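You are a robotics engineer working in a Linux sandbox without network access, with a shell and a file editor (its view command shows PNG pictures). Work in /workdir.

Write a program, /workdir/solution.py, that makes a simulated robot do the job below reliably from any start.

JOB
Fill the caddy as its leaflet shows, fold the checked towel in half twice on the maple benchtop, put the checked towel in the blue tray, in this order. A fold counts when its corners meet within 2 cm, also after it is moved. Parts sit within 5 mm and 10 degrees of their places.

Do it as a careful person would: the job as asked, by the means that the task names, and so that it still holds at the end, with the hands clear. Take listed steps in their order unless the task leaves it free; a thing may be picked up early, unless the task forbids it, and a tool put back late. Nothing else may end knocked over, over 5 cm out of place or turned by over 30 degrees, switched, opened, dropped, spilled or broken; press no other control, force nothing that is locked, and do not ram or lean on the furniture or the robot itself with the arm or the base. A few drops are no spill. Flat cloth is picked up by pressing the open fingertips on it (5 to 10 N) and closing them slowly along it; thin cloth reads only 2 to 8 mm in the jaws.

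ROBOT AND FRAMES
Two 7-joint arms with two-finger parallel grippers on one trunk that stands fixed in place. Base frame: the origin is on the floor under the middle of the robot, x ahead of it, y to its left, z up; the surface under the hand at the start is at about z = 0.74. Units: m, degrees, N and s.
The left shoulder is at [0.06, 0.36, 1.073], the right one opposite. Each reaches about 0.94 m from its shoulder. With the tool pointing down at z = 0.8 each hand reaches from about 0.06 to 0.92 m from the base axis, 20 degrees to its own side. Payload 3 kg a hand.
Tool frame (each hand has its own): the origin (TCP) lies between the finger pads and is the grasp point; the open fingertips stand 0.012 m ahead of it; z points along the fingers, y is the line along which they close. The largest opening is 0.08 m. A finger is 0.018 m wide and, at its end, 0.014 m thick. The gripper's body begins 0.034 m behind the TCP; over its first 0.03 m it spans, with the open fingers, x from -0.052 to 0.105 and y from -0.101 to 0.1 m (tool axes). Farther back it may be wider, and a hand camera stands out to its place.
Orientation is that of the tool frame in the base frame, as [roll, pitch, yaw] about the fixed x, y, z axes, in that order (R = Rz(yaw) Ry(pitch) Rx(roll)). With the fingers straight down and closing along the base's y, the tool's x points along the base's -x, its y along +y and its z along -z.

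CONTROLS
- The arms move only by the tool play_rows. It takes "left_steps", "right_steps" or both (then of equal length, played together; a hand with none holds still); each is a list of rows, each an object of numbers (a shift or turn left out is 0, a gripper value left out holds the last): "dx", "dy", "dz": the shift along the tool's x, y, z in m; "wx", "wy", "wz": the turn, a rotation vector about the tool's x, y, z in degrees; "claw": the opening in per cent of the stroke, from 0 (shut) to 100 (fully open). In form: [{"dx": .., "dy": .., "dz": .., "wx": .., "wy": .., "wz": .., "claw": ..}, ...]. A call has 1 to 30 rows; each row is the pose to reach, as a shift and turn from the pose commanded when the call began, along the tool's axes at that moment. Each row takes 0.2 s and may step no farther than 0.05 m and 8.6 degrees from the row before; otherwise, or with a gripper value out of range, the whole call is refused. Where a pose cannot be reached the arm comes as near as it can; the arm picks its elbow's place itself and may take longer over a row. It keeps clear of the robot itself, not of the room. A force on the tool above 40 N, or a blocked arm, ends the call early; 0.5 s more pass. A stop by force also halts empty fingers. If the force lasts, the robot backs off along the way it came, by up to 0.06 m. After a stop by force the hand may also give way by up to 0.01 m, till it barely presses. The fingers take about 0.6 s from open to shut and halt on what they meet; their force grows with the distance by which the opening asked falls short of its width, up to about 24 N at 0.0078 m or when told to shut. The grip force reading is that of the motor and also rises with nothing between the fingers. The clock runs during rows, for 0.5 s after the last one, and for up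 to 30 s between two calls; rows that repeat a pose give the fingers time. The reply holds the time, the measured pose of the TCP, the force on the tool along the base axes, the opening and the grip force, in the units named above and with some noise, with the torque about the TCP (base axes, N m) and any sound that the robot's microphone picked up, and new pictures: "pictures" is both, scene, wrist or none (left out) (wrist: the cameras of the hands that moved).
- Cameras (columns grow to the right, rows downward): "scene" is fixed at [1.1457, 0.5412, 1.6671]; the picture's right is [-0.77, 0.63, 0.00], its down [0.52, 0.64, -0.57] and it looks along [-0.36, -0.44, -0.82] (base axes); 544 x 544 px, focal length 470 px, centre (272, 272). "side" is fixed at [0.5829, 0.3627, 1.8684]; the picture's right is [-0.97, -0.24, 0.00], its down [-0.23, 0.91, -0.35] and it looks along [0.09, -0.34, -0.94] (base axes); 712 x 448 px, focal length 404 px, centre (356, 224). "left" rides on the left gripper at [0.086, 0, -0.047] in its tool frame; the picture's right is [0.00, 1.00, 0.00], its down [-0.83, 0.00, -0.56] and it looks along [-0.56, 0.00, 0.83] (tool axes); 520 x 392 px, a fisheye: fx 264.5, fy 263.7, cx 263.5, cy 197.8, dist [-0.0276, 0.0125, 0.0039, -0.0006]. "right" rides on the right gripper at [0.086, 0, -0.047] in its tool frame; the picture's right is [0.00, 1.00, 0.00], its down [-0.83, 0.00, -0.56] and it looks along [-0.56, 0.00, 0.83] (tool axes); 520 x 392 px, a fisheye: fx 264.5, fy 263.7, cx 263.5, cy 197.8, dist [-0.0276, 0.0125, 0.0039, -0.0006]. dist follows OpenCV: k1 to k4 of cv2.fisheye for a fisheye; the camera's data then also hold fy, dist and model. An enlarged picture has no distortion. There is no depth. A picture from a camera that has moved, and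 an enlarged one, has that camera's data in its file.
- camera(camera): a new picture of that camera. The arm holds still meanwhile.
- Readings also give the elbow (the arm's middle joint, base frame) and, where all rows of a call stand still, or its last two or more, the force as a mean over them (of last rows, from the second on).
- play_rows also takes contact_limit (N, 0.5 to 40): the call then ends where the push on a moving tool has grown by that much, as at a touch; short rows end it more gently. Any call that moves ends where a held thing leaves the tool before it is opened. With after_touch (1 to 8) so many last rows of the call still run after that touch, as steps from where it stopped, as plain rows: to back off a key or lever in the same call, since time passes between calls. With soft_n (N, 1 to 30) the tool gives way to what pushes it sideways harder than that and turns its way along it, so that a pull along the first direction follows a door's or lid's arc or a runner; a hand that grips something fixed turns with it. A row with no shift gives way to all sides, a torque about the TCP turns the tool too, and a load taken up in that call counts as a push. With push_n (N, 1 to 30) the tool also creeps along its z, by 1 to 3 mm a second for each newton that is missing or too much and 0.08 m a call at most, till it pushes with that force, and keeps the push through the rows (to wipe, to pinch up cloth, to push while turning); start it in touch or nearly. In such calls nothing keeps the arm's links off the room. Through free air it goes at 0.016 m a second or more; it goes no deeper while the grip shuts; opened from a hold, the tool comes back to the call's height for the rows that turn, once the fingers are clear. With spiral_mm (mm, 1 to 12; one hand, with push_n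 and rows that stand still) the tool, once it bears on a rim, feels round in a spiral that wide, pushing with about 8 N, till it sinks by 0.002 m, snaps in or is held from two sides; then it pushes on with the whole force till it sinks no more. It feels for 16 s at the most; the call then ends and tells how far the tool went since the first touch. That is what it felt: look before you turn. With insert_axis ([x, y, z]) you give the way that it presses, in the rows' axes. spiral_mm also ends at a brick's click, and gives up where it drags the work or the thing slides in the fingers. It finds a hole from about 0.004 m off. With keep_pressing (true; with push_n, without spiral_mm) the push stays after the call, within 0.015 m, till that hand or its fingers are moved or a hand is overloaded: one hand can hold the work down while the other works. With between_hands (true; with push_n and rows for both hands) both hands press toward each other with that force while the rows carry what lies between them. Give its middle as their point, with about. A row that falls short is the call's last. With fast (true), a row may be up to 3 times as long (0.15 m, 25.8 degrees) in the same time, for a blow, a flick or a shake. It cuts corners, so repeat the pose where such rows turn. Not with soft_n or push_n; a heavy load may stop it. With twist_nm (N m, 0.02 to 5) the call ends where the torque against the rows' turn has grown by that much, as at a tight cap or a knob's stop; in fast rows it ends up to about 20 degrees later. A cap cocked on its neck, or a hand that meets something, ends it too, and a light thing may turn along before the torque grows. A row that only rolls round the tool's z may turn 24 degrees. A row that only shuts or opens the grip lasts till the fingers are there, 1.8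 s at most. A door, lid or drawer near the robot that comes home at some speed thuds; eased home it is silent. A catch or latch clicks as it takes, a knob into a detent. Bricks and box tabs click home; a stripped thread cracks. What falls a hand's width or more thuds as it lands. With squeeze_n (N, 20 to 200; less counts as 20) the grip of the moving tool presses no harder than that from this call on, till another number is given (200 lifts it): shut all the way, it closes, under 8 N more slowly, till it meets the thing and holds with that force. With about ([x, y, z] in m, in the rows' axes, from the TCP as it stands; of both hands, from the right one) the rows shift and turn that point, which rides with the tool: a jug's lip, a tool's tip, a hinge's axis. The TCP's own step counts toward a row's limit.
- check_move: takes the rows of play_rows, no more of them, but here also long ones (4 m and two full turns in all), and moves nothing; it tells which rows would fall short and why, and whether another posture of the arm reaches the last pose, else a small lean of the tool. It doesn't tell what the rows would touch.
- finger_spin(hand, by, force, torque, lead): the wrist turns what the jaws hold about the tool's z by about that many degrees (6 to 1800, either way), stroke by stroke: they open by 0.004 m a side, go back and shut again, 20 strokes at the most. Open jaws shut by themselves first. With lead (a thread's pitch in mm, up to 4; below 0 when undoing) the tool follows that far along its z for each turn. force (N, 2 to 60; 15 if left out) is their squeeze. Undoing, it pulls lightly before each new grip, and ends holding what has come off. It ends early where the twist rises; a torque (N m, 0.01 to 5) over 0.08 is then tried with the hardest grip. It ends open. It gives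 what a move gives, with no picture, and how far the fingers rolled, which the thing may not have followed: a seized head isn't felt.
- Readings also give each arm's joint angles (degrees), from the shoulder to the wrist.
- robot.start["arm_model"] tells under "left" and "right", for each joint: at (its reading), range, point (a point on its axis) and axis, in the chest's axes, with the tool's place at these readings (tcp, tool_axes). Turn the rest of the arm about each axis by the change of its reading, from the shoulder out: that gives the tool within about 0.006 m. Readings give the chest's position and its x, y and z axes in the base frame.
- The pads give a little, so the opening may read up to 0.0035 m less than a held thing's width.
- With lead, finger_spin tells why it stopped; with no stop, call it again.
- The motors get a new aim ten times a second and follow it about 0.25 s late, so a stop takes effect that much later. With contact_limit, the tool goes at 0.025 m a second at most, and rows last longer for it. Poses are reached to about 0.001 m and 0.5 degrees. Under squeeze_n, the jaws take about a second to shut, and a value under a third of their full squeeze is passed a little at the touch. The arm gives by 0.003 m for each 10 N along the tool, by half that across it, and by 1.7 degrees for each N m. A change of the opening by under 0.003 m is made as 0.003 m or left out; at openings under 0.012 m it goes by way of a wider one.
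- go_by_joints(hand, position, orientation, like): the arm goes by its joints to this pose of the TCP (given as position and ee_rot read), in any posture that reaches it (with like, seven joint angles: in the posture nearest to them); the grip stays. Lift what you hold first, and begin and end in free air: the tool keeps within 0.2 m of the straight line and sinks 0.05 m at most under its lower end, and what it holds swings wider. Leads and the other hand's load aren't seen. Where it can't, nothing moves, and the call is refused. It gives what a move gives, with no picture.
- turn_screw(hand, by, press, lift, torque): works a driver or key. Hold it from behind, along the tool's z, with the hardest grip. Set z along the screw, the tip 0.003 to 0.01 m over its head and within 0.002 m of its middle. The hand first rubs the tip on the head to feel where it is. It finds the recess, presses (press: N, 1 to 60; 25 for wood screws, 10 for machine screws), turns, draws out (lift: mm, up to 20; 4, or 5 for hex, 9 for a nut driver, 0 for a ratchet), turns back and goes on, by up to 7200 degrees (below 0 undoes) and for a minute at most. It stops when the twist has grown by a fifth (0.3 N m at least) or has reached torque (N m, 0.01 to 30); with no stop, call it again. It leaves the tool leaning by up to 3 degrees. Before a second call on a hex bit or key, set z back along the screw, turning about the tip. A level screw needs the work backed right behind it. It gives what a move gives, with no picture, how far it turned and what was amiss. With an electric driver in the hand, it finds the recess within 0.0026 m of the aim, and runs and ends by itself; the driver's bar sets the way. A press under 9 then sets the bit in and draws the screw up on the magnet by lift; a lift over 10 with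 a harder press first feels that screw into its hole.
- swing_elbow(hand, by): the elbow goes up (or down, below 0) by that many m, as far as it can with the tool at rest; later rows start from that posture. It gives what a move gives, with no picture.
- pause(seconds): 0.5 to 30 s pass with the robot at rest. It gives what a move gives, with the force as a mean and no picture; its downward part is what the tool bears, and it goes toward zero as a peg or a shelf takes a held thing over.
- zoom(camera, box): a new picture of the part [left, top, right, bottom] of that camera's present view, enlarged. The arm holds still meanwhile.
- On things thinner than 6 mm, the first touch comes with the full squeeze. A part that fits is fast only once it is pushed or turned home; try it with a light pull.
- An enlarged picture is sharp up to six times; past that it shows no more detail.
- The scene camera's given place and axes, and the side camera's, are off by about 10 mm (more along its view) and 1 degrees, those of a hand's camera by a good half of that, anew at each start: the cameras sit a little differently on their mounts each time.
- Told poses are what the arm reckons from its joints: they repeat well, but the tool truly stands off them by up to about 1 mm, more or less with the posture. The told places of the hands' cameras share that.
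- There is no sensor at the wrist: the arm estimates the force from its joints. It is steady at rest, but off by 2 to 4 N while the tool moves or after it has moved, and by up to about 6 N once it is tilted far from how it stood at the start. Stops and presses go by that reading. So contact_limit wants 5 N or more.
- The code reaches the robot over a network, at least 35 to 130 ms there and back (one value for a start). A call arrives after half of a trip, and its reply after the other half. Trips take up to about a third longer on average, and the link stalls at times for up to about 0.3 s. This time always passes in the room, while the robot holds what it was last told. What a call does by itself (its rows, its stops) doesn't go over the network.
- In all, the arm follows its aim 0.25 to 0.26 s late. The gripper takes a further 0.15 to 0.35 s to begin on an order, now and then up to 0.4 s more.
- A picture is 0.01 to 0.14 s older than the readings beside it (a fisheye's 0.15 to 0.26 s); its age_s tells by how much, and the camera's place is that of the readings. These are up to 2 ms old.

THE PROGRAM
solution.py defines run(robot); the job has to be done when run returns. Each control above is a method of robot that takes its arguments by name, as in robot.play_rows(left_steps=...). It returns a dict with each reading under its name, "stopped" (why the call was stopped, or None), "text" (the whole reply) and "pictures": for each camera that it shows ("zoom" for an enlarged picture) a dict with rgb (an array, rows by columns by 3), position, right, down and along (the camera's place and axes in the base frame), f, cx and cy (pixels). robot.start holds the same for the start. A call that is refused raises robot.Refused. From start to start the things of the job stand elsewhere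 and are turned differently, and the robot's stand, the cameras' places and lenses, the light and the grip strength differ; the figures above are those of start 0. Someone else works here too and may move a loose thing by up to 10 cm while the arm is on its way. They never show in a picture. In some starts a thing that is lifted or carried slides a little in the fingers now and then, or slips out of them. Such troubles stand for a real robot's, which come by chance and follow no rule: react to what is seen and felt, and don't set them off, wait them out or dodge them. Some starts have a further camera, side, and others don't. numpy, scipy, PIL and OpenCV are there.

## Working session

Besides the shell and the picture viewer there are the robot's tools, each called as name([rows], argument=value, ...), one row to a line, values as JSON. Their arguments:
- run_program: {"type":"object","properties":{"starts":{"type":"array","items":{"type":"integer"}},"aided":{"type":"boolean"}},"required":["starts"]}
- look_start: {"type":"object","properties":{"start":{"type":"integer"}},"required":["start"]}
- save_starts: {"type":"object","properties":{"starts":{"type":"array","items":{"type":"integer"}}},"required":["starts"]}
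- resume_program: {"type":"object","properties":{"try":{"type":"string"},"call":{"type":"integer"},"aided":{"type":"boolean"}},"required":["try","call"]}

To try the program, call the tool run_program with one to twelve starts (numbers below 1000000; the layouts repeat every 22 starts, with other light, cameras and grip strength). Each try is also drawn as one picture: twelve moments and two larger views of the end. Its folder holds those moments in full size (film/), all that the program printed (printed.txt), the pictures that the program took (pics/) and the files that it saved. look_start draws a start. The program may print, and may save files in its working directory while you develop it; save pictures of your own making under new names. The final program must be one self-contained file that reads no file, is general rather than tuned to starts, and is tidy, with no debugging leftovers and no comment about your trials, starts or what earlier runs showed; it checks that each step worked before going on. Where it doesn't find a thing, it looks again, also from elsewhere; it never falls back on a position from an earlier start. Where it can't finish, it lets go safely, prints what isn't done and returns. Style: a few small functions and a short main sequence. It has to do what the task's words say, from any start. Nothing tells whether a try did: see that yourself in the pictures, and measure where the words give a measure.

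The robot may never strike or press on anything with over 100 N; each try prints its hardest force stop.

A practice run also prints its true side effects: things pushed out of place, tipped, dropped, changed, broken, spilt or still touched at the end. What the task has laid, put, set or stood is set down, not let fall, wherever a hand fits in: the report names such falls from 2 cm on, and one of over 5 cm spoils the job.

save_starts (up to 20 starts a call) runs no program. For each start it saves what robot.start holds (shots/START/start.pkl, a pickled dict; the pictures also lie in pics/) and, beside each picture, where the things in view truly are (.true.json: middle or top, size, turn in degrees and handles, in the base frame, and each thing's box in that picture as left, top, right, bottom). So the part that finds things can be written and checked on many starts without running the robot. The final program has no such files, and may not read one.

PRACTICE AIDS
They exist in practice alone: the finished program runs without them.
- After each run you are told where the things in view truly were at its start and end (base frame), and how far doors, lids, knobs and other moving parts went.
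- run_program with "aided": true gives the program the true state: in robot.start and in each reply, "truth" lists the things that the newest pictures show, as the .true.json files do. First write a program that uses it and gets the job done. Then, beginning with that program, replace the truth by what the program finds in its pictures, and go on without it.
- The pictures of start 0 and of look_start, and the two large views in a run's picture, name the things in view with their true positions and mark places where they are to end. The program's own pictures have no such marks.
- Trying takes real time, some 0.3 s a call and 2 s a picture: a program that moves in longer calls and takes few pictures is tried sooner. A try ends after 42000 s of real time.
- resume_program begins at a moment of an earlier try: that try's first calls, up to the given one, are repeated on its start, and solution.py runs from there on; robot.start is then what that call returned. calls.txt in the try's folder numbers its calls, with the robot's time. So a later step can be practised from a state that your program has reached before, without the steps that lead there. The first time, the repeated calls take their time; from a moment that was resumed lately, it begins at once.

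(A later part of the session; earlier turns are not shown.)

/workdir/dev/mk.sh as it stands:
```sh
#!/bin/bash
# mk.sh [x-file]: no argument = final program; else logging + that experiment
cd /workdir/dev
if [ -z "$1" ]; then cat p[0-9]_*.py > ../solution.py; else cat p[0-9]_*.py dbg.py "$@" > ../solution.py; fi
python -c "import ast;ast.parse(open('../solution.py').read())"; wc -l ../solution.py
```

```bash
cd /workdir; cat dev/dbg.py dev/x6.py; cat dev/sum2.sh; cat dev/res.py; ls runs | tail -20
```

```text
# ---------------- development logging ----------------
import pickle, time, functools
np.set_printoptions(precision=3, suppress=True, linewidth=200)
LOG, TRUTH, T0 = [], {}, time.time()
NAMES={'mustard pot':'wholegrain mustard pot','cayenne tin':'cayenne tin','cornstarch shaker':'cornstarch shaker','salt shaker':'small salt shaker','tablespoon':'tablespoon scoop','teaspoon':'teaspoon scoop','caddy':'seasoning caddy','tray':'blue tray'}
NOTE = open('note.txt', 'w')
def note(*a):
    print(*a, file=NOTE, flush=True)
_call = Arms.call
def _logged(self, control, **k):
    import sys
    r = _call(self, control, **k)
    self.n = getattr(self, 'n', 0) + 1
    global ARMS; ARMS = self
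    tr = r.get('truth') or []
    for t in (tr['things'] if isinstance(tr, dict) else tr): TRUTH[t['name']] = t
    who = []; f = sys._getframe(1)
    while f and len(who) < 6:
        if f.f_code.co_name not in ('wrapped', 'move', 'look', '<listcomp>', '<dictcomp>', '<genexpr>'): who.append(f.f_code.co_name)
        f = f.f_back
    if control == 'camera':
        h = k['camera']
        LOG.append(dict(n=self.n, tag=who[0], who=who, cam=h, view=r['pictures'][h], truth=dict(TRUTH), pos=self.reading[h+'_position'], rot=self.reading[h+'_ee_rot'], width=self.width(h), mount=self.mounts[h], reading={a: b for a, b in self.reading.items() if a not in ('pictures', 'truth', 'text')}))
        note(self.n, 'look', len(LOG) - 1, h, [w for w in who if w != 'lay_tail'][:2])
        if who[0] in ('fold_sideways', 'lay_in_tray'): note('   seen', len(LOG) - 1, corners_now())
    elif r.get('stopped') or 'spiral_mm' in k or 'push_n' in k:
        note(self.n, r['t'], who[:2], (r.get('stopped') or '')[:110], r['text'][:400] if 'spiral_mm' in k else '')
    elif control == 'play_rows' and ('short' in r['text'] or 'reach' in r['text']): note(self.n, who[:2], 'TEXT', r['text'][:500])
    return r
Arms.call = _logged
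_grip = Arms.grip
def _lg(self, hands, opening):
    _grip(self, hands, opening)
    if self.n > 100 or TOWEL_ONLY: note('   grip', opening, [self.width(h) for h in hands])
Arms.grip = _lg; TOWEL_ONLY = False
def trace(name, show):
    inner = globals()[name]
    def wrapped(*a, **k):
        try: r = inner(*a, **k)
        except Mishap as m:
            note('   !!', name, m); raise
        note('  ', name, *show(r, *a)); return r
    globals()[name] = wrapped
def versus(name, s):
    t = TRUTH.get(NAMES[name])
    if not t or s is None: return ''
    c = placed(np.array([0, 0, t['size'][2] / 2]), s)
    return 'err', ((c - t['centre']) * 1000).round(1).tolist(), round(wrap(s[3] - t['yaw'], SHAPES[name].symmetry), 1), t['tilt']
_fit = fit
def fit(*a, **k):
    global LASTQ
    r = _fit(*a, **k); LASTQ = round(r.quality, 2); return r
trace('locate', lambda r, spots, name, views, *a: (name, r, spots.get(name), round(_fit(SHAPES[name], spots[name], views).quality, 2) if name in spots else '', *versus(name, spots.get(name))))
trace('confirm', lambda r, arms, name, spot: (name, LASTQ, ((r - spot)[:4] * [1000, 1000, 1000, 1]).round(1), *versus(name, r)))
trace('plan_move', lambda r, spots, name: (name, gripping(spots[name], r.pick), gripping(r.goal, r.put)))
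trace('lower', lambda r, arms, *a: (round(r * 1000, 1), arms.width('right')))
def logged_run(job):
    def run(robot):
        try: job(robot)
        finally:
            pickle.dump(LOG, open('data.pkl', 'wb')); print('real', round(time.time() - T0), 'sim', ARMS.reading['t'])
    return run
def corners_now():
    t = TRUTH.get('checked towel')
    if not t: return ''
    c = np.array(t['own_corners']); flat = c.copy()
    over = (c[:, 0] < 0.53) & (c[:, 2] < 0.741)
    flat[over, 0] = 0.53 - np.hypot(0.53 - c[over, 0], 0.741 - c[over, 2]); flat[over, 2] = 0.741
    return np.round(flat * 1000).astype(int).tolist()
def spread_now():
    c = np.array(TRUTH['checked towel']['own_corners']); d = lambda i, j: int(round(1000 * np.linalg.norm(c[i] - c[j])))
    return 'pairs', [d(0, 1), d(3, 2), d(0, 3), d(1, 2), d(0, 2), d(1, 3)], 'top', TRUTH['checked towel']['top_z']
if 'front_corner' in globals():
    trace('front_corner', lambda r, *a: ((r * 1000).round(1), corners_now()))
    trace('outermost', lambda r, *a: ((r * 1000).round(1), corners_now()))
    trace('free_lane', lambda r, *a: (np.array(r),))
    trace('pinch', lambda r, arms, hand, pose, *a: (r, pose, arms.width(hand), arms.pose(hand)[2]))
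    def snap(arms):
        r = arms.call('zoom', camera='scene', box=[110, 120, 470, 480])
        LOG.append(dict(n=arms.n, tag='snap', cam='scene', view={'rgb': cv2.resize(r['pictures']['zoom']['rgb'], (520, 392), interpolation=cv2.INTER_AREA)}))
        return len(LOG) - 1, corners_now()
    trace('draw', lambda r, arms, *a: (arms.reading['t'], arms.width('left'), arms.width('right'), *(snap(arms) if SNAP else ())))
SNAP = False
for _n in ('spread', 'fold_forward', 'fold_sideways', 'take_stack', 'lay_in_tray'):
    trace(_n, lambda r, arms, *a: (snap(arms)[0], 'call', arms.n, arms.reading['t'], *spread_now(), corners_now()) if TRUTH else ('call', arms.n))
trace('fill_caddy', lambda r, arms, spots: ('call', arms.n, arms.reading['t'], spots['caddy'], arms.mounts['right'].round(5).tolist()))
trace('find_tray', lambda r, arms, spots: ('call', arms.n, spots['tray'], LASTQ, arms.mounts['left'].round(5).tolist()))
run = logged_run(run)
#!/bin/bash
cd /workdir; for d in runs/$1_*; do echo "== $(basename $d) $(cat $d/printed.txt | tr '\n' ' ' | cut -c1-400)"; awk '/^   lower/{printf "%s ",$2} END{print ""}' $d/note.txt; grep -E '!!|False|spiral|left the tool' $d/note.txt | cut -c1-160; echo "tail looks: $(grep -c 'look.*left.*drag' $d/note.txt)"; grep -E "^   (fold_forward|fold_sideways|lay_in_tray) " $d/note.txt | sed 's/pairs//' | cut -c4-170; done
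# res.py RUN:STAGE ... [x-file]: harness that goes on from a stage (0 spread, 1 fold 1, 2 fold 2, 3 tray) of logged runs; from t=0 it fills the caddy only
import sys,re,subprocess
cases={}
def vecs(l): return [[float(x) for x in v.replace(',',' ').split()] for v in re.findall(r'\[([^\[\]]*)\]',l)]
for a in [a for a in sys.argv[1:] if ':' in a]:
    run,stage=a.split(':'); stage=int(stage); L=open(f'/workdir/runs/{run}/note.txt').read().split('\n')
    def at(key): return next((i for i,l in enumerate(L) if l.strip().startswith(key)),None)
    caddy,right=vecs(L[at('fill_caddy call')]); tray,left=vecs(L[at('find_tray call')]); lane=vecs(L[at('free_lane')])[0]
    def fronts(key,n): return [[x/1000 for x in vecs(l)[0]] for l in L[:at(key)] if l.strip().startswith('front_corner')][-n:] if at(key) else [None]*n
    call=int(L[at('free_lane')-1].split()[0]) if stage==0 else int(re.search(r'call (\d+)',L[at(['','spread ','fold_forward ','fold_sideways '][stage])])[1])
    t=float(open(f'/workdir/runs/{run}/calls.txt').read().split('\n')[call-1].split()[1])
    cases[t]=(stage,left,right,tray,lane,fronts('fold_forward',2),fronts('fold_sideways',1)[0]); print(run,'call',call,t)
open('/workdir/dev/xr.py','w').write(f'''
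CASES = {cases}
def run(robot):
    global TOWEL_ONLY
    arms = Arms(robot)
    try:
        if robot.start['t'] < 1:
            for hand in SIDE: arms.park(hand)
            return fill_caddy(arms, {{}})
        TOWEL_ONLY = True
        stage, left, right, tray, lane, u, corner = CASES[min(CASES, key=lambda t: abs(t - robot.start['t']))]
        arms.mounts = dict(left=np.array(left), right=np.array(right))
        lane, under, corner = Lane(*lane), dict(left=np.array(u[0]), right=np.array(u[1])), np.array(corner)
        if stage <= 0: spread(arms, lane)
        if stage <= 1: under = fold_forward(arms, lane)
        if stage <= 2: corner = fold_sideways(arms, lane, under)
        take_stack(arms, lane, corner[1] - STACK_INSET)
        lay_in_tray(arms, lane, dict(tray=np.array(tray)))
    except Mishap as m: print('FAILED', m)
''')
subprocess.run(['/workdir/dev/mk.sh','xr.py',*[a for a in sys.argv[1:] if ':' not in a],'x6.py'])
074_start131
075_start114
075_start151
075_start220
075_start221
075_start222
075_start225
075_start228
075_start229
075_start230
075_start231
076_start222
076_start229
076_start231
076_start236
076_start240
076_start241
077_start221
078_start114
079_start114
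```

```bash
cd /workdir; cat > dev/mk.sh <<'EOF'
#!/bin/bash
# mk.sh [x-file]: no argument = final program; else logging + that experiment
cd /workdir/dev
python - "$@" <<'PY'
import sys, glob, ast
files = sorted(glob.glob('p[0-9]_*.py')) + (['dbg.py'] + sys.argv[1:] if sys.argv[1:] else [])
text = '\n\n\n'.join(open(f).read().strip('\n') for f in files) + '\n'
ast.parse(text); open('../solution.py', 'w').write(text); print(text.count('\n'), 'lines')
PY
EOF
dev/mk.sh; awk 'length>120{print FILENAME": "FNR": "length}' dev/p[0-9]_*.py; python -m pyflakes solution.py 2>&1 | head; dev/mk.sh x6.py
```

```text
975 lines
dev/p1_arms.py: 1: 122
dev/p2_see.py: 77: 129
dev/p2_see.py: 160: 121
dev/p2_see.py: 206: 124
dev/p2_see.py: 235: 121
dev/p3_caddy.py: 21: 121
dev/p3_caddy.py: 133: 126
dev/p4_towel.py: 2: 123
dev/p4_towel.py: 60: 122
dev/p4_towel.py: 109: 132
dev/p4_towel.py: 129: 122
dev/p4_towel.py: 137: 127
dev/p4_towel.py: 147: 122
dev/p4_towel.py: 165: 127
dev/p4_towel.py: 178: 130
dev/p4_towel.py: 211: 126
dev/p4_towel.py: 225: 124
dev/p4_towel.py: 230: 125
dev/p4_towel.py: 231: 126
dev/p4_towel.py: 240: 133
dev/p4_towel.py: 242: 125
dev/p4_towel.py: 245: 165
dev/p4_towel.py: 265: 134
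dev/p4_towel.py: 266: 124
dev/p4_towel.py: 300: 135
dev/p5_main.py: 9: 129
python3.13: No module named pyflakes
1067 lines
```

run_program(starts=[1100,1101,1102,1103,1104,1105,1106,1107,1108,1109,1110])

```text
start 1100: the program ran to its end; ended at 509 s after 238 calls; force stops 0; side effects: none; picture: runs/080_start1100/film.png
truly, at the start (base frame, m): seasoning caddy middle [0.854, -0.351, 0.753], turned -96.0 degrees; wholegrain mustard pot middle [0.711, -0.284, 0.778], turned -96.0 degrees; cayenne tin middle [0.701, -0.11, 0.779], turned -48.0 degrees; cornstarch shaker middle [0.715, -0.362, 0.783], turned -67.0 degrees; small salt shaker middle [0.79, -0.112, 0.774], turned -52.0 degrees; tablespoon scoop middle [0.592, -0.322, 0.75], turned -74.0 degrees; teaspoon scoop middle [0.576, -0.168, 0.748], turned -74.0 degrees; checked towel middle [0.767, 0.066, 0.745], its own corners [[0.588, 0.21, 0.744], [0.809, 0.107, 0.763], [0.916, -0.11, 0.741], [0.9, 0.207, 0.741]], 65% lying open; maple benchtop top [0.93, 0.0, 0.74], turned -90.0 degrees; linen tray top [0.786, 0.396, 0.744], turned -85.0 degrees; blue tray middle [0.786, 0.396, 0.75], turned -85.0 degrees
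truly, at the end (base frame, m): seasoning caddy middle [0.854, -0.351, 0.753], turned -96.0 degrees; wholegrain mustard pot middle [0.893, -0.264, 0.784], turned -81.0 degrees; cayenne tin middle [0.887, -0.33, 0.785], turned 85.0 degrees; cornstarch shaker middle [0.881, -0.389, 0.789], turned -62.0 degrees; small salt shaker middle [0.874, -0.454, 0.78], turned -51.0 degrees; tablespoon scoop middle [0.822, -0.284, 0.756], turned -97.0 degrees; teaspoon scoop middle [0.809, -0.41, 0.754], turned -94.0 degrees; checked towel middle [0.779, 0.395, 0.748], its own corners [[0.682, 0.469, 0.75], [0.688, 0.464, 0.748], [0.684, 0.457, 0.746], [0.684, 0.455, 0.745]], 27% lying open; maple benchtop top [0.93, 0.0, 0.74], turned -90.0 degrees; linen tray top [0.784, 0.397, 0.744], turned -85.0 degrees; blue tray middle [0.784, 0.397, 0.75], turned -85.0 degrees
Looking again: something has slipped out of the jaws.
real 1028 sim 509.0

start 1101: the program ran to its end; ended at 463 s after 218 calls; force stops 0; side effects: none; picture: runs/080_start1101/film.png
truly, at the start (base frame, m): seasoning caddy middle [0.838, -0.261, 0.753], turned -85.0 degrees; wholegrain mustard pot middle [0.705, -0.28, 0.778], turned -72.0 degrees; cayenne tin middle [0.695, -0.071, 0.779], turned -66.0 degrees; cornstarch shaker middle [0.713, -0.38, 0.783], turned -80.0 degrees; small salt shaker middle [0.694, -0.204, 0.774], turned -77.0 degrees; tablespoon scoop middle [0.626, -0.34, 0.75], turned -76.0 degrees; teaspoon scoop middle [0.616, -0.163, 0.748], turned -85.0 degrees; checked towel middle [0.767, 0.066, 0.745], its own corners [[0.588, 0.21, 0.744], [0.809, 0.107, 0.763], [0.916, -0.11, 0.741], [0.9, 0.207, 0.741]], 65% lying open; maple benchtop top [0.93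, 0.0, 0.74], turned -90.0 degrees; linen tray top [0.862, 0.413, 0.744], turned -119.0 degrees; blue tray middle [0.862, 0.413, 0.75], turned -119.0 degrees
truly, at the end (base frame, m): seasoning caddy middle [0.839, -0.26, 0.753], turned -85.0 degrees; wholegrain mustard pot middle [0.861, -0.169, 0.784], turned -67.0 degrees; cayenne tin middle [0.866, -0.233, 0.785], turned 95.0 degrees; cornstarch shaker middle [0.872, -0.293, 0.789], turned -85.0 degrees; small salt shaker middle [0.876, -0.357, 0.78], turned -72.0 degrees; tablespoon scoop middle [0.794, -0.2, 0.756], turned -86.0 degrees; teaspoon scoop middle [0.806, -0.325, 0.754], turned -85.0 degrees; checked towel middle [0.856, 0.419, 0.748], its own corners [[0.816, 0.53, 0.75], [0.816, 0.524, 0.748], [0.815, 0.53, 0.746], [0.809, 0.523, 0.745]], 27% lying open; maple benchtop top [0.93, 0.0, 0.74], turned -90.0 degrees; linen tray top [0.862, 0.413, 0.744], turned -119.0 degrees
real 981 sim 463.1

start 1102: the program ran to its end; ended at 492 s after 227 calls; force stops 0; side effects: none; picture: runs/080_start1102/film.png
truly, at the start (base frame, m): seasoning caddy middle [0.846, -0.319, 0.753], turned -87.0 degrees; wholegrain mustard pot middle [0.698, -0.28, 0.778], turned -85.0 degrees; cayenne tin middle [0.778, -0.135, 0.779], turned -55.0 degrees; cornstarch shaker middle [0.716, -0.409, 0.783], turned -77.0 degrees; small salt shaker middle [0.7, -0.209, 0.774], turned -97.0 degrees; tablespoon scoop middle [0.637, -0.378, 0.75], turned -100.0 degrees; teaspoon scoop middle [0.608, -0.05, 0.748], turned -96.0 degrees; checked towel middle [0.767, 0.066, 0.745], its own corners [[0.588, 0.21, 0.744], [0.809, 0.107, 0.763], [0.916, -0.11, 0.741], [0.9, 0.207, 0.741]],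 65% lying open; maple benchtop top [0.93, 0.0, 0.74], turned -90.0 degrees; linen tray top [0.789, 0.417, 0.744], turned -80.0 degrees; blue tray middle [0.789, 0.417, 0.75], turned -80.0 degrees
truly, at the end (base frame, m): seasoning caddy middle [0.846, -0.32, 0.753], turned -87.0 degrees; wholegrain mustard pot middle [0.871, -0.229, 0.784], turned -82.0 degrees; cayenne tin middle [0.876, -0.292, 0.785], turned 93.0 degrees; cornstarch shaker middle [0.878, -0.354, 0.789], turned -74.0 degrees; small salt shaker middle [0.882, -0.417, 0.78], turned -95.0 degrees; tablespoon scoop middle [0.804, -0.258, 0.756], turned -87.0 degrees; teaspoon scoop middle [0.809, -0.385, 0.754], turned -86.0 degrees; checked towel middle [0.78, 0.416, 0.748], its own corners [[0.675, 0.481, 0.75], [0.681, 0.478, 0.748], [0.682, 0.477, 0.746], [0.68, 0.468, 0.745]], 27% lying open; maple benchtop top [0.93, 0.0, 0.74], turned -90.0 degrees; linen tray top [0.788, 0.417, 0.744], turned -80.0 degrees; blue tray middle [0.788, 0.417, 0.75], turned -80.0 degrees
real 1049 sim 491.6

start 1103: the program ran to its end; ended at 464 s after 210 calls; force stops 0; side effects: none; picture: runs/080_start1103/film.png
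truly, at the start (base frame, m): seasoning caddy middle [0.837, -0.319, 0.753], turned -80.0 degrees; wholegrain mustard pot middle [0.697, -0.28, 0.778], turned -114.0 degrees; cayenne tin middle [0.709, -0.11, 0.779], turned -46.0 degrees; cornstarch shaker middle [0.671, -0.402, 0.783], turned -80.0 degrees; small salt shaker middle [0.681, -0.2, 0.774], turned -84.0 degrees; tablespoon scoop middle [0.606, -0.319, 0.75], turned -92.0 degrees; teaspoon scoop middle [0.603, -0.184, 0.748], turned -118.0 degrees; checked towel middle [0.767, 0.067, 0.745], its own corners [[0.588, 0.21, 0.744], [0.809, 0.107, 0.763], [0.916, -0.11, 0.741], [0.9, 0.208, 0.741]], 65% lying open; maple benchtop top [0.93, 0.0, 0.74], turned -90.0 degrees; linen tray top [0.817, 0.377, 0.744], turned -87.0 degrees
truly, at the end (base frame, m): seasoning caddy middle [0.837, -0.319, 0.753], turned -80.0 degrees; wholegrain mustard pot middle [0.851, -0.226, 0.784], turned -124.0 degrees; cayenne tin middle [0.861, -0.288, 0.785], turned 100.0 degrees; cornstarch shaker middle [0.874, -0.35, 0.789], turned -79.0 degrees; small salt shaker middle [0.885, -0.411, 0.78], turned -84.0 degrees; tablespoon scoop middle [0.788, -0.263, 0.756], turned -80.0 degrees; teaspoon scoop middle [0.809, -0.387, 0.754], turned -80.0 degrees; checked towel middle [0.811, 0.377, 0.748], its own corners [[0.714, 0.448, 0.75], [0.718, 0.445, 0.748], [0.715, 0.442, 0.746], [0.715, 0.437, 0.745]], 27% lying open; maple benchtop top [0.93, 0.0, 0.74], turned -90.0 degrees; linen tray top [0.814, 0.377, 0.744], turned -87.0 degrees; blue tray middle [0.814, 0.377, 0.75], turned -87.0 degrees
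real 977 sim 464.4

start 1104: the program ran to its end; ended at 493 s after 224 calls; force stops 0; side effects: none; picture: runs/080_start1104/film.png
truly, at the start (base frame, m): seasoning caddy middle [0.836, -0.271, 0.753], turned -96.0 degrees; wholegrain mustard pot middle [0.702, -0.275, 0.778], turned -77.0 degrees; cayenne tin middle [0.716, -0.082, 0.779], turned -62.0 degrees; cornstarch shaker middle [0.694, -0.387, 0.783], turned -89.0 degrees; small salt shaker middle [0.63, -0.093, 0.774], turned -111.0 degrees; tablespoon scoop middle [0.604, -0.325, 0.75], turned -93.0 degrees; teaspoon scoop middle [0.629, -0.172, 0.748], turned -95.0 degrees; checked towel middle [0.767, 0.066, 0.745], its own corners [[0.588, 0.21, 0.744], [0.809, 0.107, 0.763], [0.916, -0.11, 0.741], [0.9, 0.207, 0.741]], 65% lying open; maple benchtop top [0.93, 0.0, 0.74], turned -90.0 degrees; linen tray top [0.745, 0.35, 0.744], turned -94.0 degrees; blue tray middle [0.745, 0.35, 0.75], turned -94.0 degrees
truly, at the end (base frame, m): seasoning caddy middle [0.836, -0.271, 0.753], turned -96.0 degrees; wholegrain mustard pot middle [0.877, -0.185, 0.784], turned -93.0 degrees; cayenne tin middle [0.868, -0.249, 0.785], turned 83.0 degrees; cornstarch shaker middle [0.862, -0.31, 0.789], turned -85.0 degrees; small salt shaker middle [0.855, -0.374, 0.78], turned -108.0 degrees; tablespoon scoop middle [0.805, -0.203, 0.756], turned -98.0 degrees; teaspoon scoop middle [0.791, -0.329, 0.754], turned -96.0 degrees; checked towel middle [0.735, 0.353, 0.748], its own corners [[0.657, 0.443, 0.748], [0.66, 0.437, 0.747], [0.652, 0.431, 0.746], [0.65, 0.426, 0.745]], 27% lying open; maple benchtop top [0.93, 0.0, 0.74], turned -90.0 degrees; linen tray top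 [0.744, 0.351, 0.744], turned -94.0 degrees; blue tray middle [0.744, 0.351, 0.75], turned -94.0 degrees
Looking again: something has slipped out of the jaws.
real 941 sim 492.8

start 1105: the program ran to its end; ended at 480 s after 219 calls; force stops 0; side effects: none; picture: runs/080_start1105/film.png
truly, at the start (base frame, m): seasoning caddy middle [0.848, -0.282, 0.753], turned -81.0 degrees; wholegrain mustard pot middle [0.704, -0.285, 0.778], turned -104.0 degrees; cayenne tin middle [0.664, -0.042, 0.779], turned -100.0 degrees; cornstarch shaker middle [0.664, -0.4, 0.783], turned -84.0 degrees; small salt shaker middle [0.723, -0.212, 0.774], turned -81.0 degrees; tablespoon scoop middle [0.582, -0.286, 0.75], turned -104.0 degrees; teaspoon scoop middle [0.651, -0.177, 0.748], turned -73.0 degrees; checked towel middle [0.767, 0.066, 0.745], its own corners [[0.588, 0.21, 0.744], [0.809, 0.107, 0.763], [0.916, -0.11, 0.741], [0.9, 0.207, 0.741]], 65% lying open; maple benchtop top [0.93, 0.0, 0.74], turned -90.0 degrees; linen tray top [0.749, 0.403, 0.744], turned -82.0 degrees; blue tray middle [0.749, 0.403, 0.75], turned -82.0 degrees
truly, at the end (base frame, m): seasoning caddy middle [0.848, -0.284, 0.753], turned -81.0 degrees; wholegrain mustard pot middle [0.864, -0.19, 0.784], turned -105.0 degrees; cayenne tin middle [0.873, -0.255, 0.785], turned 98.0 degrees; cornstarch shaker middle [0.884, -0.315, 0.789], turned -85.0 degrees; small salt shaker middle [0.892, -0.378, 0.78], turned -82.0 degrees; tablespoon scoop middle [0.8, -0.227, 0.756], turned -81.0 degrees; teaspoon scoop middle [0.819, -0.352, 0.754], turned -82.0 degrees; checked towel middle [0.744, 0.408, 0.749], its own corners [[0.638, 0.463, 0.749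], [0.647, 0.447, 0.75], [0.643, 0.464, 0.748], [0.641, 0.455, 0.745]], 26% lying open; maple benchtop top [0.93, 0.0, 0.74], turned -90.0 degrees; linen tray top [0.747, 0.403, 0.744], turned -82.0 degrees; blue tray middle [0.747, 0.403, 0.75], turned -82.0 degrees
real 1037 sim 479.9

start 1106: the program ran to its end; ended at 480 s after 218 calls; force stops 0; side effects: none; picture: runs/080_start1106/film.png
truly, at the start (base frame, m): seasoning caddy middle [0.842, -0.296, 0.753], turned -103.0 degrees; wholegrain mustard pot middle [0.694, -0.274, 0.778], turned -75.0 degrees; cayenne tin middle [0.703, -0.063, 0.779], turned -89.0 degrees; cornstarch shaker middle [0.691, -0.364, 0.783], turned -98.0 degrees; small salt shaker middle [0.703, -0.202, 0.774], turned -89.0 degrees; tablespoon scoop middle [0.573, -0.29, 0.75], turned -96.0 degrees; teaspoon scoop middle [0.576, -0.104, 0.748], turned -90.0 degrees; checked towel middle [0.767, 0.066, 0.745], its own corners [[0.588, 0.21, 0.744], [0.809, 0.107, 0.763], [0.916, -0.11, 0.741], [0.9, 0.207, 0.741]], 65% lying open; maple benchtop top [0.93, 0.0, 0.74], turned -90.0 degrees; linen tray top [0.865, 0.4, 0.744], turned -75.0 degrees
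truly, at the end (base frame, m): seasoning caddy middle [0.842, -0.296, 0.753], turned -103.0 degrees; wholegrain mustard pot middle [0.892, -0.214, 0.784], turned -98.0 degrees; cayenne tin middle [0.877, -0.278, 0.785], turned 77.0 degrees; cornstarch shaker middle [0.863, -0.336, 0.789], turned -101.0 degrees; small salt shaker middle [0.849, -0.399, 0.78], turned -92.0 degrees; tablespoon scoop middle [0.818, -0.225, 0.756], turned -104.0 degrees; teaspoon scoop middle [0.788, -0.347, 0.754], turned -102.0 degrees; checked towel middle [0.859, 0.395, 0.748], its own corners [[0.751, 0.447, 0.75], [0.756, 0.444, 0.748], [0.751, 0.445, 0.746], [0.753, 0.438, 0.745]], 27% lying open; maple benchtop top [0.93, 0.0, 0.74], turned -90.0 degrees; linen tray top [0.865, 0.4, 0.744], turned -75.0 degrees
real 1024 sim 479.9

start 1107: the program ran to its end; ended at 457 s after 219 calls; force stops 0; side effects: none; picture: runs/080_start1107/film.png
truly, at the start (base frame, m): seasoning caddy middle [0.837, -0.329, 0.753], turned -87.0 degrees; wholegrain mustard pot middle [0.716, -0.293, 0.778], turned -95.0 degrees; cayenne tin middle [0.696, -0.191, 0.779], turned -79.0 degrees; cornstarch shaker middle [0.683, -0.403, 0.783], turned -62.0 degrees; small salt shaker middle [0.812, -0.12, 0.774], turned -103.0 degrees; tablespoon scoop middle [0.609, -0.322, 0.75], turned -99.0 degrees; teaspoon scoop middle [0.662, -0.043, 0.748], turned -107.0 degrees; checked towel middle [0.767, 0.066, 0.745], its own corners [[0.588, 0.21, 0.744], [0.809, 0.107, 0.763], [0.916, -0.11, 0.741], [0.9, 0.207, 0.741]], 65% lying open; maple benchtop top [0.93, 0.0, 0.74], turned -90.0 degrees; linen tray top [0.757, 0.422, 0.744], turned -62.0 degrees; blue tray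 middle [0.757, 0.422, 0.75], turned -62.0 degrees
truly, at the end (base frame, m): seasoning caddy middle [0.836, -0.329, 0.753], turned -87.0 degrees; wholegrain mustard pot middle [0.862, -0.237, 0.784], turned -92.0 degrees; cayenne tin middle [0.866, -0.303, 0.785], turned 93.0 degrees; cornstarch shaker middle [0.868, -0.364, 0.789], turned -60.0 degrees; small salt shaker middle [0.871, -0.428, 0.78], turned -110.0 degrees; tablespoon scoop middle [0.794, -0.267, 0.756], turned -88.0 degrees; teaspoon scoop middle [0.8, -0.393, 0.754], turned -87.0 degrees; checked towel middle [0.75, 0.42, 0.748], its own corners [[0.631, 0.445, 0.748], [0.638, 0.445, 0.747], [0.636, 0.448, 0.745], [0.637, 0.44, 0.745]], 27% lying open; maple benchtop top [0.93, 0.0, 0.74], turned -90.0 degrees; linen tray top [0.756, 0.422, 0.744], turned -62.0 degrees; blue tray middle [0.756, 0.422, 0.75], turned -62.0 degrees
real 979 sim 457.1

start 1108: the program ran to its end; ended at 462 s after 216 calls; force stops 0; side effects: none; picture: runs/080_start1108/film.png
truly, at the start (base frame, m): seasoning caddy middle [0.836, -0.344, 0.753], turned -82.0 degrees; wholegrain mustard pot middle [0.785, -0.159, 0.778], turned -90.0 degrees; cayenne tin middle [0.701, -0.165, 0.779], turned -105.0 degrees; cornstarch shaker middle [0.674, -0.402, 0.783], turned -63.0 degrees; small salt shaker middle [0.699, -0.263, 0.774], turned -95.0 degrees; tablespoon scoop middle [0.581, -0.304, 0.75], turned -91.0 degrees; teaspoon scoop middle [0.572, -0.102, 0.748], turned -85.0 degrees; checked towel middle [0.767, 0.067, 0.745], its own corners [[0.588, 0.21, 0.744], [0.809, 0.107, 0.763], [0.916, -0.11, 0.741], [0.9, 0.208, 0.741]], 65% lying open; maple benchtop top [0.93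, 0.0, 0.74], turned -90.0 degrees; linen tray top [0.836, 0.437, 0.744], turned -103.0 degrees; blue tray middle [0.836, 0.437, 0.75], turned -103.0 degrees
truly, at the end (base frame, m): seasoning caddy middle [0.837, -0.344, 0.753], turned -82.0 degrees; wholegrain mustard pot middle [0.855, -0.25, 0.784], turned -92.0 degrees; cayenne tin middle [0.864, -0.315, 0.785], turned 98.0 degrees; cornstarch shaker middle [0.872, -0.376, 0.789], turned -65.0 degrees; small salt shaker middle [0.88, -0.438, 0.78], turned -97.0 degrees; tablespoon scoop middle [0.79, -0.285, 0.756], turned -82.0 degrees; teaspoon scoop middle [0.807, -0.411, 0.754], turned -82.0 degrees; checked towel middle [0.828, 0.438, 0.748], its own corners [[0.757, 0.536, 0.748], [0.763, 0.531, 0.747], [0.761, 0.53, 0.746], [0.758, 0.525, 0.745]], 27% lying open; maple benchtop top [0.93, 0.0, 0.74], turned -90.0 degrees; linen tray top [0.835, 0.437, 0.744], turned -103.0 degrees; blue tray middle [0.835, 0.437, 0.75], turned -103.0 degrees
real 986 sim 461.6

start 1109: the program ran to its end; ended at 462 s after 220 calls; force stops 0; side effects: none; picture: runs/080_start1109/film.png
truly, at the start (base frame, m): seasoning caddy middle [0.84, -0.31, 0.753], turned -91.0 degrees; wholegrain mustard pot middle [0.703, -0.288, 0.778], turned -107.0 degrees; cayenne tin middle [0.693, -0.064, 0.779], turned -76.0 degrees; cornstarch shaker middle [0.709, -0.42, 0.783], turned -102.0 degrees; small salt shaker middle [0.765, -0.127, 0.774], turned -98.0 degrees; tablespoon scoop middle [0.631, -0.287, 0.75], turned -84.0 degrees; teaspoon scoop middle [0.583, -0.081, 0.748], turned -78.0 degrees; checked towel middle [0.767, 0.067, 0.745], its own corners [[0.588, 0.21, 0.744],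 [0.809, 0.107, 0.763], [0.916, -0.11, 0.741], [0.9, 0.208, 0.741]], 65% lying open; maple benchtop top [0.93, 0.0, 0.74], turned -90.0 degrees; linen tray top [0.739, 0.385, 0.744], turned -112.0 degrees; blue tray middle [0.739, 0.385, 0.75], turned -112.0 degrees
truly, at the end (base frame, m): seasoning caddy middle [0.839, -0.31, 0.753], turned -91.0 degrees; wholegrain mustard pot middle [0.872, -0.221, 0.784], turned -108.0 degrees; cayenne tin middle [0.87, -0.285, 0.785], turned 89.0 degrees; cornstarch shaker middle [0.869, -0.347, 0.789], turned -104.0 degrees; small salt shaker middle [0.867, -0.411, 0.78], turned -100.0 degrees; tablespoon scoop middle [0.802, -0.245, 0.756], turned -94.0 degrees; teaspoon scoop middle [0.798, -0.372, 0.754], turned -91.0 degrees; checked towel middle [0.732, 0.397, 0.748], its own corners [[0.671, 0.502, 0.75], [0.678, 0.499, 0.749], [0.675, 0.497, 0.746], [0.674, 0.492, 0.745]], 27% lying open; maple benchtop top [0.93, 0.0, 0.74], turned -90.0 degrees; linen tray top [0.737, 0.386, 0.744], turned -112.0 degrees; blue tray middle [0.737, 0.386, 0.75], turned -112.0 degrees
real 978 sim 462.4

start 1110: the program ran to its end; ended at 504 s after 233 calls; force stops 0; side effects: none; picture: runs/080_start1110/film.png
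truly, at the start (base frame, m): seasoning caddy middle [0.854, -0.351, 0.753], turned -99.0 degrees; wholegrain mustard pot middle [0.697, -0.291, 0.778], turned -103.0 degrees; cayenne tin middle [0.721, -0.172, 0.779], turned -51.0 degrees; cornstarch shaker middle [0.711, -0.374, 0.783], turned -102.0 degrees; small salt shaker middle [0.793, -0.12, 0.774], turned -110.0 degrees; tablespoon scoop middle [0.61, -0.28, 0.75], turned -79.0 degrees; teaspoon scoop middle [0.629, -0.079, 0.748], turned -57.0 degrees; checked towel middle [0.767, 0.066, 0.745], its own corners [[0.588, 0.21, 0.744], [0.809, 0.107, 0.763], [0.916, -0.11, 0.741], [0.9, 0.207, 0.741]], 65% lying open; maple benchtop top [0.93, 0.0, 0.74], turned -90.0 degrees; linen tray top [0.713, 0.406, 0.744], turned -87.0 degrees; blue tray middle [0.713, 0.406, 0.75], turned -87.0 degrees
truly, at the end (base frame, m): seasoning caddy middle [0.856, -0.351, 0.753], turned -99.0 degrees; wholegrain mustard pot middle [0.899, -0.267, 0.784], turned -70.0 degrees; cayenne tin middle [0.891, -0.329, 0.785], turned 83.0 degrees; cornstarch shaker middle [0.88, -0.391, 0.789], turned -98.0 degrees; small salt shaker middle [0.871, -0.456, 0.78], turned -108.0 degrees; tablespoon scoop middle [0.828, -0.281, 0.756], turned -98.0 degrees; teaspoon scoop middle [0.81, -0.407, 0.757], turned -95.0 degrees; checked towel middle [0.71, 0.41, 0.748], its own corners [[0.611, 0.477, 0.749], [0.618, 0.476, 0.748], [0.615, 0.476, 0.746], [0.612, 0.47, 0.745]], 26% lying open; maple benchtop top [0.93, 0.0, 0.74], turned -90.0 degrees; linen tray top [0.713, 0.406, 0.744], turned -87.0 degrees; blue tray middle [0.713, 0.406, 0.75], turned -87.0 degrees
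Looking again: the tablespoon is not where it should be.
Looking again: the teaspoon is not where it should be.
real 971 sim 503.6
```

```bash
cd /workdir
ls runs/080_start1110; cat runs/080_start1110/note.txt | head -150 | cut -c1-200
```

```text
calls.txt
data.pkl
film
film.png
note.txt
pics
printed.txt
solution.py
4 look 0 right ['overlook', 'survey']
6 look 1 right ['overlook', 'survey']
8 look 2 right ['overlook', 'survey']
10 look 3 right ['overlook', 'survey']
   locate caddy True [  0.856  -0.349   0.    262.27    0.      0.   ] 0.78
   locate mustard pot True [ 0.699 -0.29   0.     0.     0.     0.   ] 0.82
   locate cayenne tin True [  0.72   -0.171   0.    129.251   0.      0.   ] 0.91
   locate cornstarch shaker True [ 0.714 -0.374  0.     0.     0.     0.   ] 0.71
   locate salt shaker True [ 0.792 -0.119  0.     0.     0.     0.   ] 0.71
   locate tablespoon True [  0.611  -0.281   0.    281.785   0.      0.   ] 0.74
   locate teaspoon True [  0.627  -0.079   0.    303.225   0.      0.   ] 0.73
   plan_move mustard pot [  0.699  -0.29    0.799 -40.     20.      0.   ] [ 0.898 -0.263  0.805 -7.494 20.     0.   ]
13 look 4 right ['confirm', 'pick_up']
   confirm mustard pot 0.94 [-2.7 -1.1  0.   0. ]
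15 look 5 right ['confirm', 'pick_up']
   confirm mustard pot 0.93 [1.9 0.5 0.  0. ]
   lower 0.6 0.0691
20 look 6 right ['confirm', 'move_part']
   confirm caddy 0.78 [-1.1 -3.9  0.   0.5]
22 64.1 ['lower', 'insert'] stopped in row 4 (right hand): the force on the tool changed by as much as was asked; the commanded pose now l 
   lower 27.9 0.0524
23 66.1 ['lower', 'insert'] stopped in row 6 (right hand): the force on the tool changed by as much as was asked; the commanded pose now l 
   lower 12.5 0.0524
26 look 7 right ['confirm', 'move_part']
   confirm mustard pot 0.87 [-0.6 -1.5  0.   0. ]
   plan_move cayenne tin [  0.72   -0.171   0.809  39.573 -10.      0.   ] [  0.888  -0.331   0.815 172.993 -10.      0.   ]
28 look 8 right ['confirm', 'pick_up']
   confirm cayenne tin 0.97 [ 1.8 -1.3  0.   0.3]
30 look 9 right ['confirm', 'pick_up']
   confirm cayenne tin 0.99 [-0.5  0.6  0.   0. ]
   lower 0.0 0.0453
35 look 10 right ['confirm', 'move_part']
   confirm caddy 0.53 [-0.   2.2  0.  -0.4]
37 89.7 ['lower', 'insert'] stopped in row 8 (right hand): the force on the tool changed by as much as was asked; the commanded pose now l 
   lower 4.9 0.0304
40 look 11 right ['confirm', 'move_part']
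   confirm cayenne tin 0.91 [1.6 0.6 0.  1.5]
   plan_move cornstarch shaker [ 0.714 -0.374  0.809 50.    20.     0.   ] [ 0.88  -0.39   0.816 52.565 20.     0.   ]
42 look 12 right ['confirm', 'pick_up']
   confirm cornstarch shaker 0.72 [-1.7 -3.2  0.   0. ]
44 look 13 right ['confirm', 'pick_up']
   confirm cornstarch shaker 0.82 [-1.7  0.4  0.   0. ]
   lower 0.9 0.0635
49 look 14 right ['confirm', 'move_part']
   confirm caddy 0.58 [-0.8 -3.3  0.  -0.4]
51 112.6 ['lower', 'insert'] stopped in row 6 (right hand): the force on the tool changed by as much as was asked; the commanded pose now l 
   lower 22.2 0.0484
52 114.0 ['lower', 'insert'] stopped in row 4 (right hand): the force on the tool changed by as much as was asked; the commanded pose now l 
   lower 21.2 0.0484
53 131.9 ['insert', 'move_part']  t: 131.9
left_position: [0.4998, 0.4501, 1.03]
left_ee_rot: [-180.0, 0.0, 180.0]
left_contact_force: [0.8, -0.6, 1.5]
left_mean force: [0.34, -0.16, 1.72]
left_torque: [0.14, 0.18, 0.28]
left_gripper_width: 0.08
left_grip_force: 0.1
left_joint angles: [-13.9, -14.0, 2.3, 140.6, 0.7, 53.4, -12.1]
left_elbow: [0.0641, 0.3581, 1.4]
right_position: [0.8826, -0.3886, 0.816]
right_ee_rot: [179.6, 20.2, 
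56 look 15 right ['confirm', 'move_part']
   confirm cornstarch shaker 0.82 [ 0.4 -0.6  0.   0. ]
   plan_move salt shaker [ 0.791 -0.119  0.789 40.    15.     0.   ] [ 0.871 -0.457  0.795 42.16  15.     0.   ]
58 look 16 right ['confirm', 'pick_up']
   confirm salt shaker 0.8 [ 3.3 -4.5  0.   0. ]
60 look 17 right ['confirm', 'pick_up']
   confirm salt shaker 0.92 [-1.7  1.6  0.   0. ]
   lower -0.1 0.0505
65 look 18 right ['confirm', 'move_part']
   confirm caddy 0.53 [-1.7  0.3  0.   0.5]
67 155.2 ['lower', 'insert'] stopped in row 8 (right hand): the force on the tool changed by as much as was asked; the commanded pose now l 
   lower 4.7 0.0304
70 look 19 right ['confirm', 'move_part']
   confirm salt shaker 0.89 [ 1.5 -2.3  0.   0. ]
   plan_move tablespoon [  0.604  -0.254   0.765 -44.152  14.     -8.   ] [  0.824  -0.256   0.771 -63.372  14.     -8.   ]
72 look 20 right ['confirm', 'pick_up']
   confirm tablespoon 0.87 [-2.1  0.   0.  -0.3]
74 look 21 right ['confirm', 'pick_up']
   !! confirm the tablespoon is not where it should be
78 look 22 right ['overlook', 'survey']
80 look 23 right ['overlook', 'survey']
82 look 24 right ['overlook', 'survey']
84 look 25 right ['overlook', 'survey']
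   locate caddy True [  0.858  -0.349   0.    262.739   0.      0.   ] 0.68
   locate caddy True [  0.858  -0.349   0.    262.735   0.      0.   ] 0.68
   locate mustard pot True [  0.898  -0.264   0.006 262.993   0.      0.   ] 0.72
   locate cayenne tin True [  0.89   -0.326   0.008 264.064   0.      0.   ] 0.79
   locate cornstarch shaker True [  0.882  -0.389   0.006 262.16    0.      0.   ] 0.7
   locate salt shaker True [  0.875  -0.454   0.006 262.628   0.      0.   ] 0.67
   locate tablespoon True [  0.684  -0.346   0.    272.889   0.      0.   ] 0.86
   locate teaspoon True [  0.626  -0.08    0.    303.412   0.      0.   ] 0.73
   plan_move tablespoon [  0.681  -0.317   0.765 -53.111  14.     -8.   ] [  0.828  -0.252   0.771 -63.265  14.     -8.   ]
87 look 26 right ['confirm', 'pick_up']
   confirm tablespoon 0.92 [-3.4 -1.1  0.  -0.4]
89 look 27 right ['confirm', 'pick_up']
   confirm tablespoon 0.91 [1.4 0.9 0.  1. ]
   lower -0.2 0.0521
94 look 28 right ['confirm', 'move_part']
   confirm caddy 0.61 [-1.6 -2.1  0.  -0.1]
96 210.4 ['lower', 'insert'] stopped in row 8 (right hand): the force on the tool changed by as much as was asked; the commanded pose now l 
   lower 4.9 0.0363
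99 look 29 right ['confirm', 'move_part']
   confirm tablespoon 0.78 [2.3 1.6 0.  0.4]
   plan_move teaspoon [  0.636  -0.094   0.76  123.412   0.     10.   ] [ 0.806 -0.425  0.766 82.622  0.    10.   ]
102 look 30 right ['confirm', 'pick_up']
   confirm teaspoon 0.57 [ 2.7 -1.3  0.  -7.2]
104 look 31 right ['confirm', 'pick_up']
   confirm teaspoon 0.63 [-1.3 -0.2  0.   3.1]
   lower 0.1 0.0285
   grip 0 [0.0112]
109 look 32 right ['confirm', 'move_part']
   confirm caddy 0.68 [-0.1  1.   0.  -0.6]
111 236.6 ['lower', 'insert'] stopped in row 8 (right hand): the force on the tool changed by as much as was asked; the commanded pose now l 
   lower 10.9 0.0112
   grip 0.02 [0.0201]
114 look 33 right ['confirm', 'move_part']
   !! confirm the teaspoon is not where it should be
   grip 0.0281 [0.0282]
118 look 34 right ['overlook', 'survey']
120 look 35 right ['overlook', 'survey']
122 look 36 right ['overlook', 'survey']
124 look 37 right ['overlook', 'survey']
   locate caddy True [  0.861  -0.348   0.    262.181   0.      0.   ] 0.6
   locate caddy True [  0.861  -0.348   0.    262.18    0.      0.   ] 0.6
   locate mustard pot True [  0.902  -0.263   0.006 262.993   0.      0.   ] 0.68
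   locate cayenne tin True [  0.894  -0.326   0.006 263.635   0.      0.   ] 0.71
   locate cornstarch shaker True [  0.885  -0.388   0.006 262.16    0.      0.   ] 0.58
   locate salt shaker True [  0.877  -0.453   0.006 262.628   0.      0.   ] 0.62
   locate tablespoon True [  0.831  -0.278   0.006 263.045   0.      0.   ] 0.59
   locate teaspoon True [  0.815  -0.405   0.006 264.839   0.      0.   ] 0.57
   fill_caddy call 125 269.2 [  0.861  -0.348   0.    262.18    0.      0.   ] [-0.0002, 0.00478, -0.00438, -0.00257, 0.01132, -0.02294]
127 look 38 left ['overlook', 'find_tray']
129 look 39 left ['overlook', 'find_tray']
131 look 40 left ['overlook', 'find_tray']
133 look 41 left ['overlook', 'find_tray']
   find_tray call 134 [0.714 0.407 0.    2.306 0.    0.   ] 0.97 [0.0035, -0.00044, -0.01329, 0.00696, 0.01293, 0.01394]
136 look 42 right ['free_lane', 'run']
   free_lane [0.532 0.055]
138 look 43 right ['pinch_corner', 'spread']
   outermost [588. 205.] 
   outermost [818. 204.] 
140 look 44 right ['pinch_corner', 'spread']
   outermost [589. 207.] 
   outermost [818. 204.] 
142 300.7 ['pinch', 'pinch_corner'] stopped in row 5 (right hand): the force on the tool changed by as much as was asked; the commanded pose now l 
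143 304.9 ['pinch', 'pinch_corner']  
   pinch True [ 0.601  0.155  0.753 -0.751  0.     0.   ] 0.0121 0.7562
   draw 308.4 0.08 0.0121
147 look 45 left ['pinch_corner', 'spread']
```

View /workdir/runs/080_start1110/film.png

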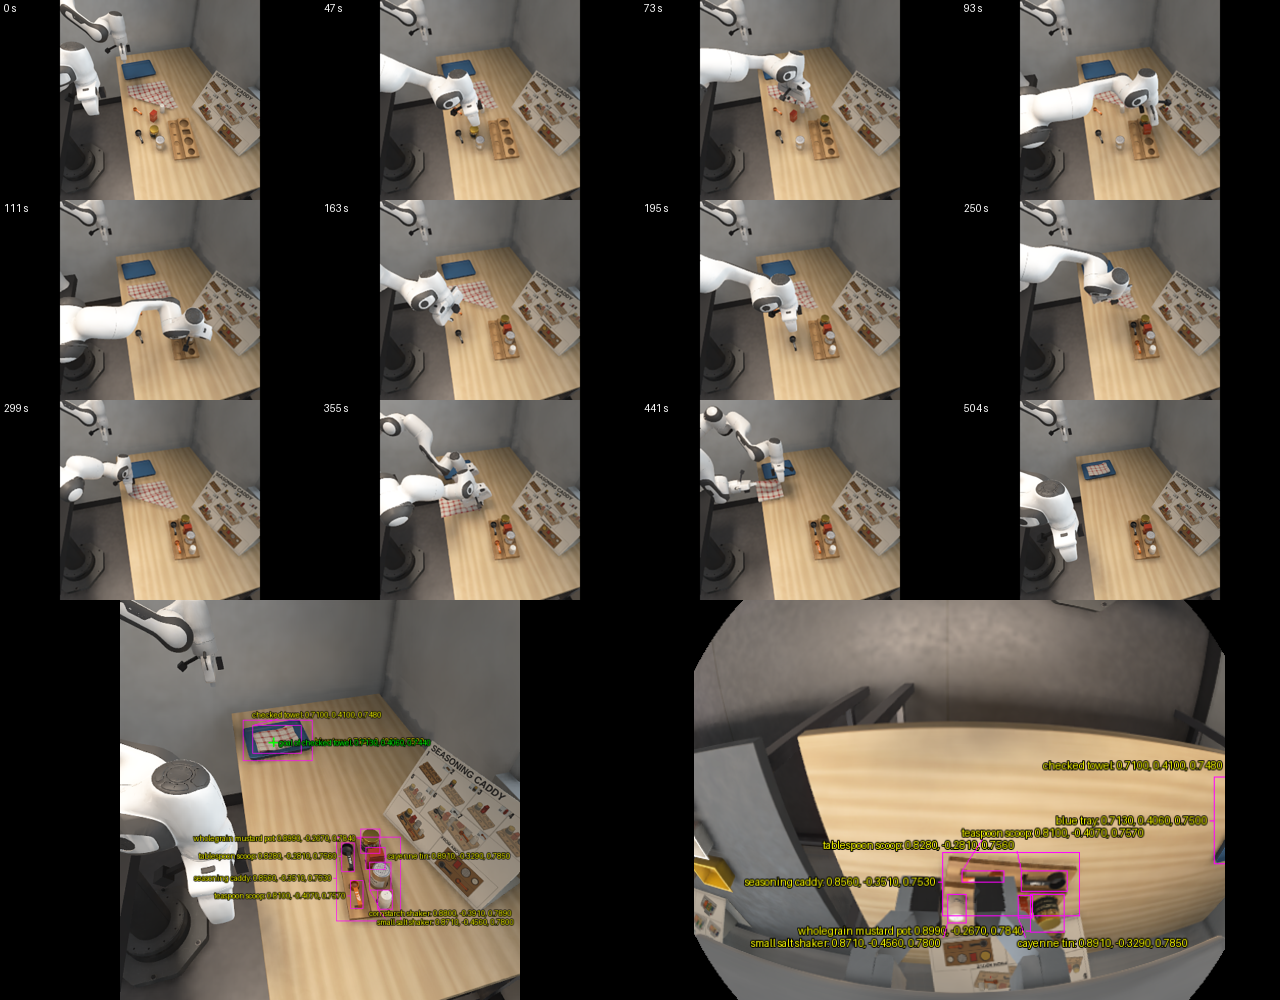

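```bash
cd /workdir; dev/sum2.sh 080 | grep -v -E "^(fold_|lay_in)" ; cat dev/dm.py; python dev/dm.py 080_start1110 30,31,32,33,34,35,36,37 4 480
```

```text
== 080_start1100 Looking again: something has slipped out of the jaws. real 1028 sim 509.0 
0.6 5.1 0.0 5.3 0.6 5.4 -0.3 5.8 -0.1 0.0 8.1 0.2 7.1 
75 155.8 ['carry', 'move_part'] stopped in row 4 (right hand): the held thing left the tool; the commanded pose is now the measured one 
tail looks: 7
== 080_start1101 real 981 sim 463.1 
0.4 5.2 -0.5 4.0 0.2 4.5 -0.8 4.2 0.7 4.9 -0.1 5.6 
tail looks: 6
== 080_start1102 real 1049 sim 491.6 
-0.2 4.9 -0.7 4.4 -0.4 20.8 4.5 0.6 5.4 0.5 8.5 0.1 6.8 
tail looks: 9
== 080_start1103 real 977 sim 464.4 
-0.1 4.9 -0.4 4.8 0.1 4.9 -0.3 4.9 0.5 8.1 0.4 6.8 
tail looks: 4
== 080_start1104 Looking again: something has slipped out of the jaws. real 941 sim 492.8 
0.0 19.7 5.0 0.5 5.5 0.5 5.4 0.3 5.2 0.2 -0.1 7.3 -0.1 6.3 
76 161.9 ['carry', 'move_part'] stopped in row 3 (right hand): the held thing left the tool; the commanded pose is now the measured one 
tail looks: 2
== 080_start1105 real 1037 sim 479.9 
-0.7 5.3 -0.3 21.6 20.2 -0.5 5.0 0.5 5.8 0.3 8.1 0.9 9.1 
tail looks: 7
== 080_start1106 real 1024 sim 479.9 
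0.5 5.8 0.5 5.3 0.0 5.2 0.4 5.5 -0.1 7.2 -0.9 6.5 
tail looks: 7
== 080_start1107 real 979 sim 457.1 
0.8 6.1 -0.1 5.1 0.0 5.4 0.4 4.4 0.5 8.2 -0.7 7.0 
tail looks: 7
== 080_start1108 real 986 sim 461.6 
0.1 5.4 0.4 5.2 -0.2 4.4 0.4 5.0 -0.3 5.0 0.0 6.8 
tail looks: 6
== 080_start1109 real 978 sim 462.4 
0.6 5.6 -0.9 4.6 -0.4 4.6 0.9 5.4 0.3 6.9 -0.2 6.4 
tail looks: 7
== 080_start1110 Looking again: the tablespoon is not where it should be. Looking again: the teaspoon is not where it should be. real 971 sim 503.6 
0.6 27.9 12.5 0.0 4.9 0.9 22.2 21.2 -0.1 4.7 -0.2 4.9 0.1 10.9 
   !! confirm the tablespoon is not where it should be
   !! confirm the teaspoon is not where it should be
tail looks: 5
import sys,pickle,cv2,numpy as np
# dm.py run tags cols size
D=pickle.load(open(f'runs/{sys.argv[1]}/data.pkl','rb')); tags=sys.argv[2].split(','); cols,size=int(sys.argv[3]),int(sys.argv[4])
ims=[]
for i,d in enumerate(D):
    if d['tag'] in tags or str(i) in tags:
        im=cv2.resize(np.ascontiguousarray(d['view']['rgb'][...,::-1]),(size,size*392//520),interpolation=cv2.INTER_AREA); cv2.putText(im,f"{i} {d['tag']} {d.get('k') or d['cam']}",(4,14),0,0.5,(0,255,255),1); ims.append(im)
while len(ims)%cols: ims.append(ims[0]*0)
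cv2.imwrite('view/m.png',np.vstack([np.hstack(ims[i:i+cols]) for i in range(0,len(ims),cols)]))
```

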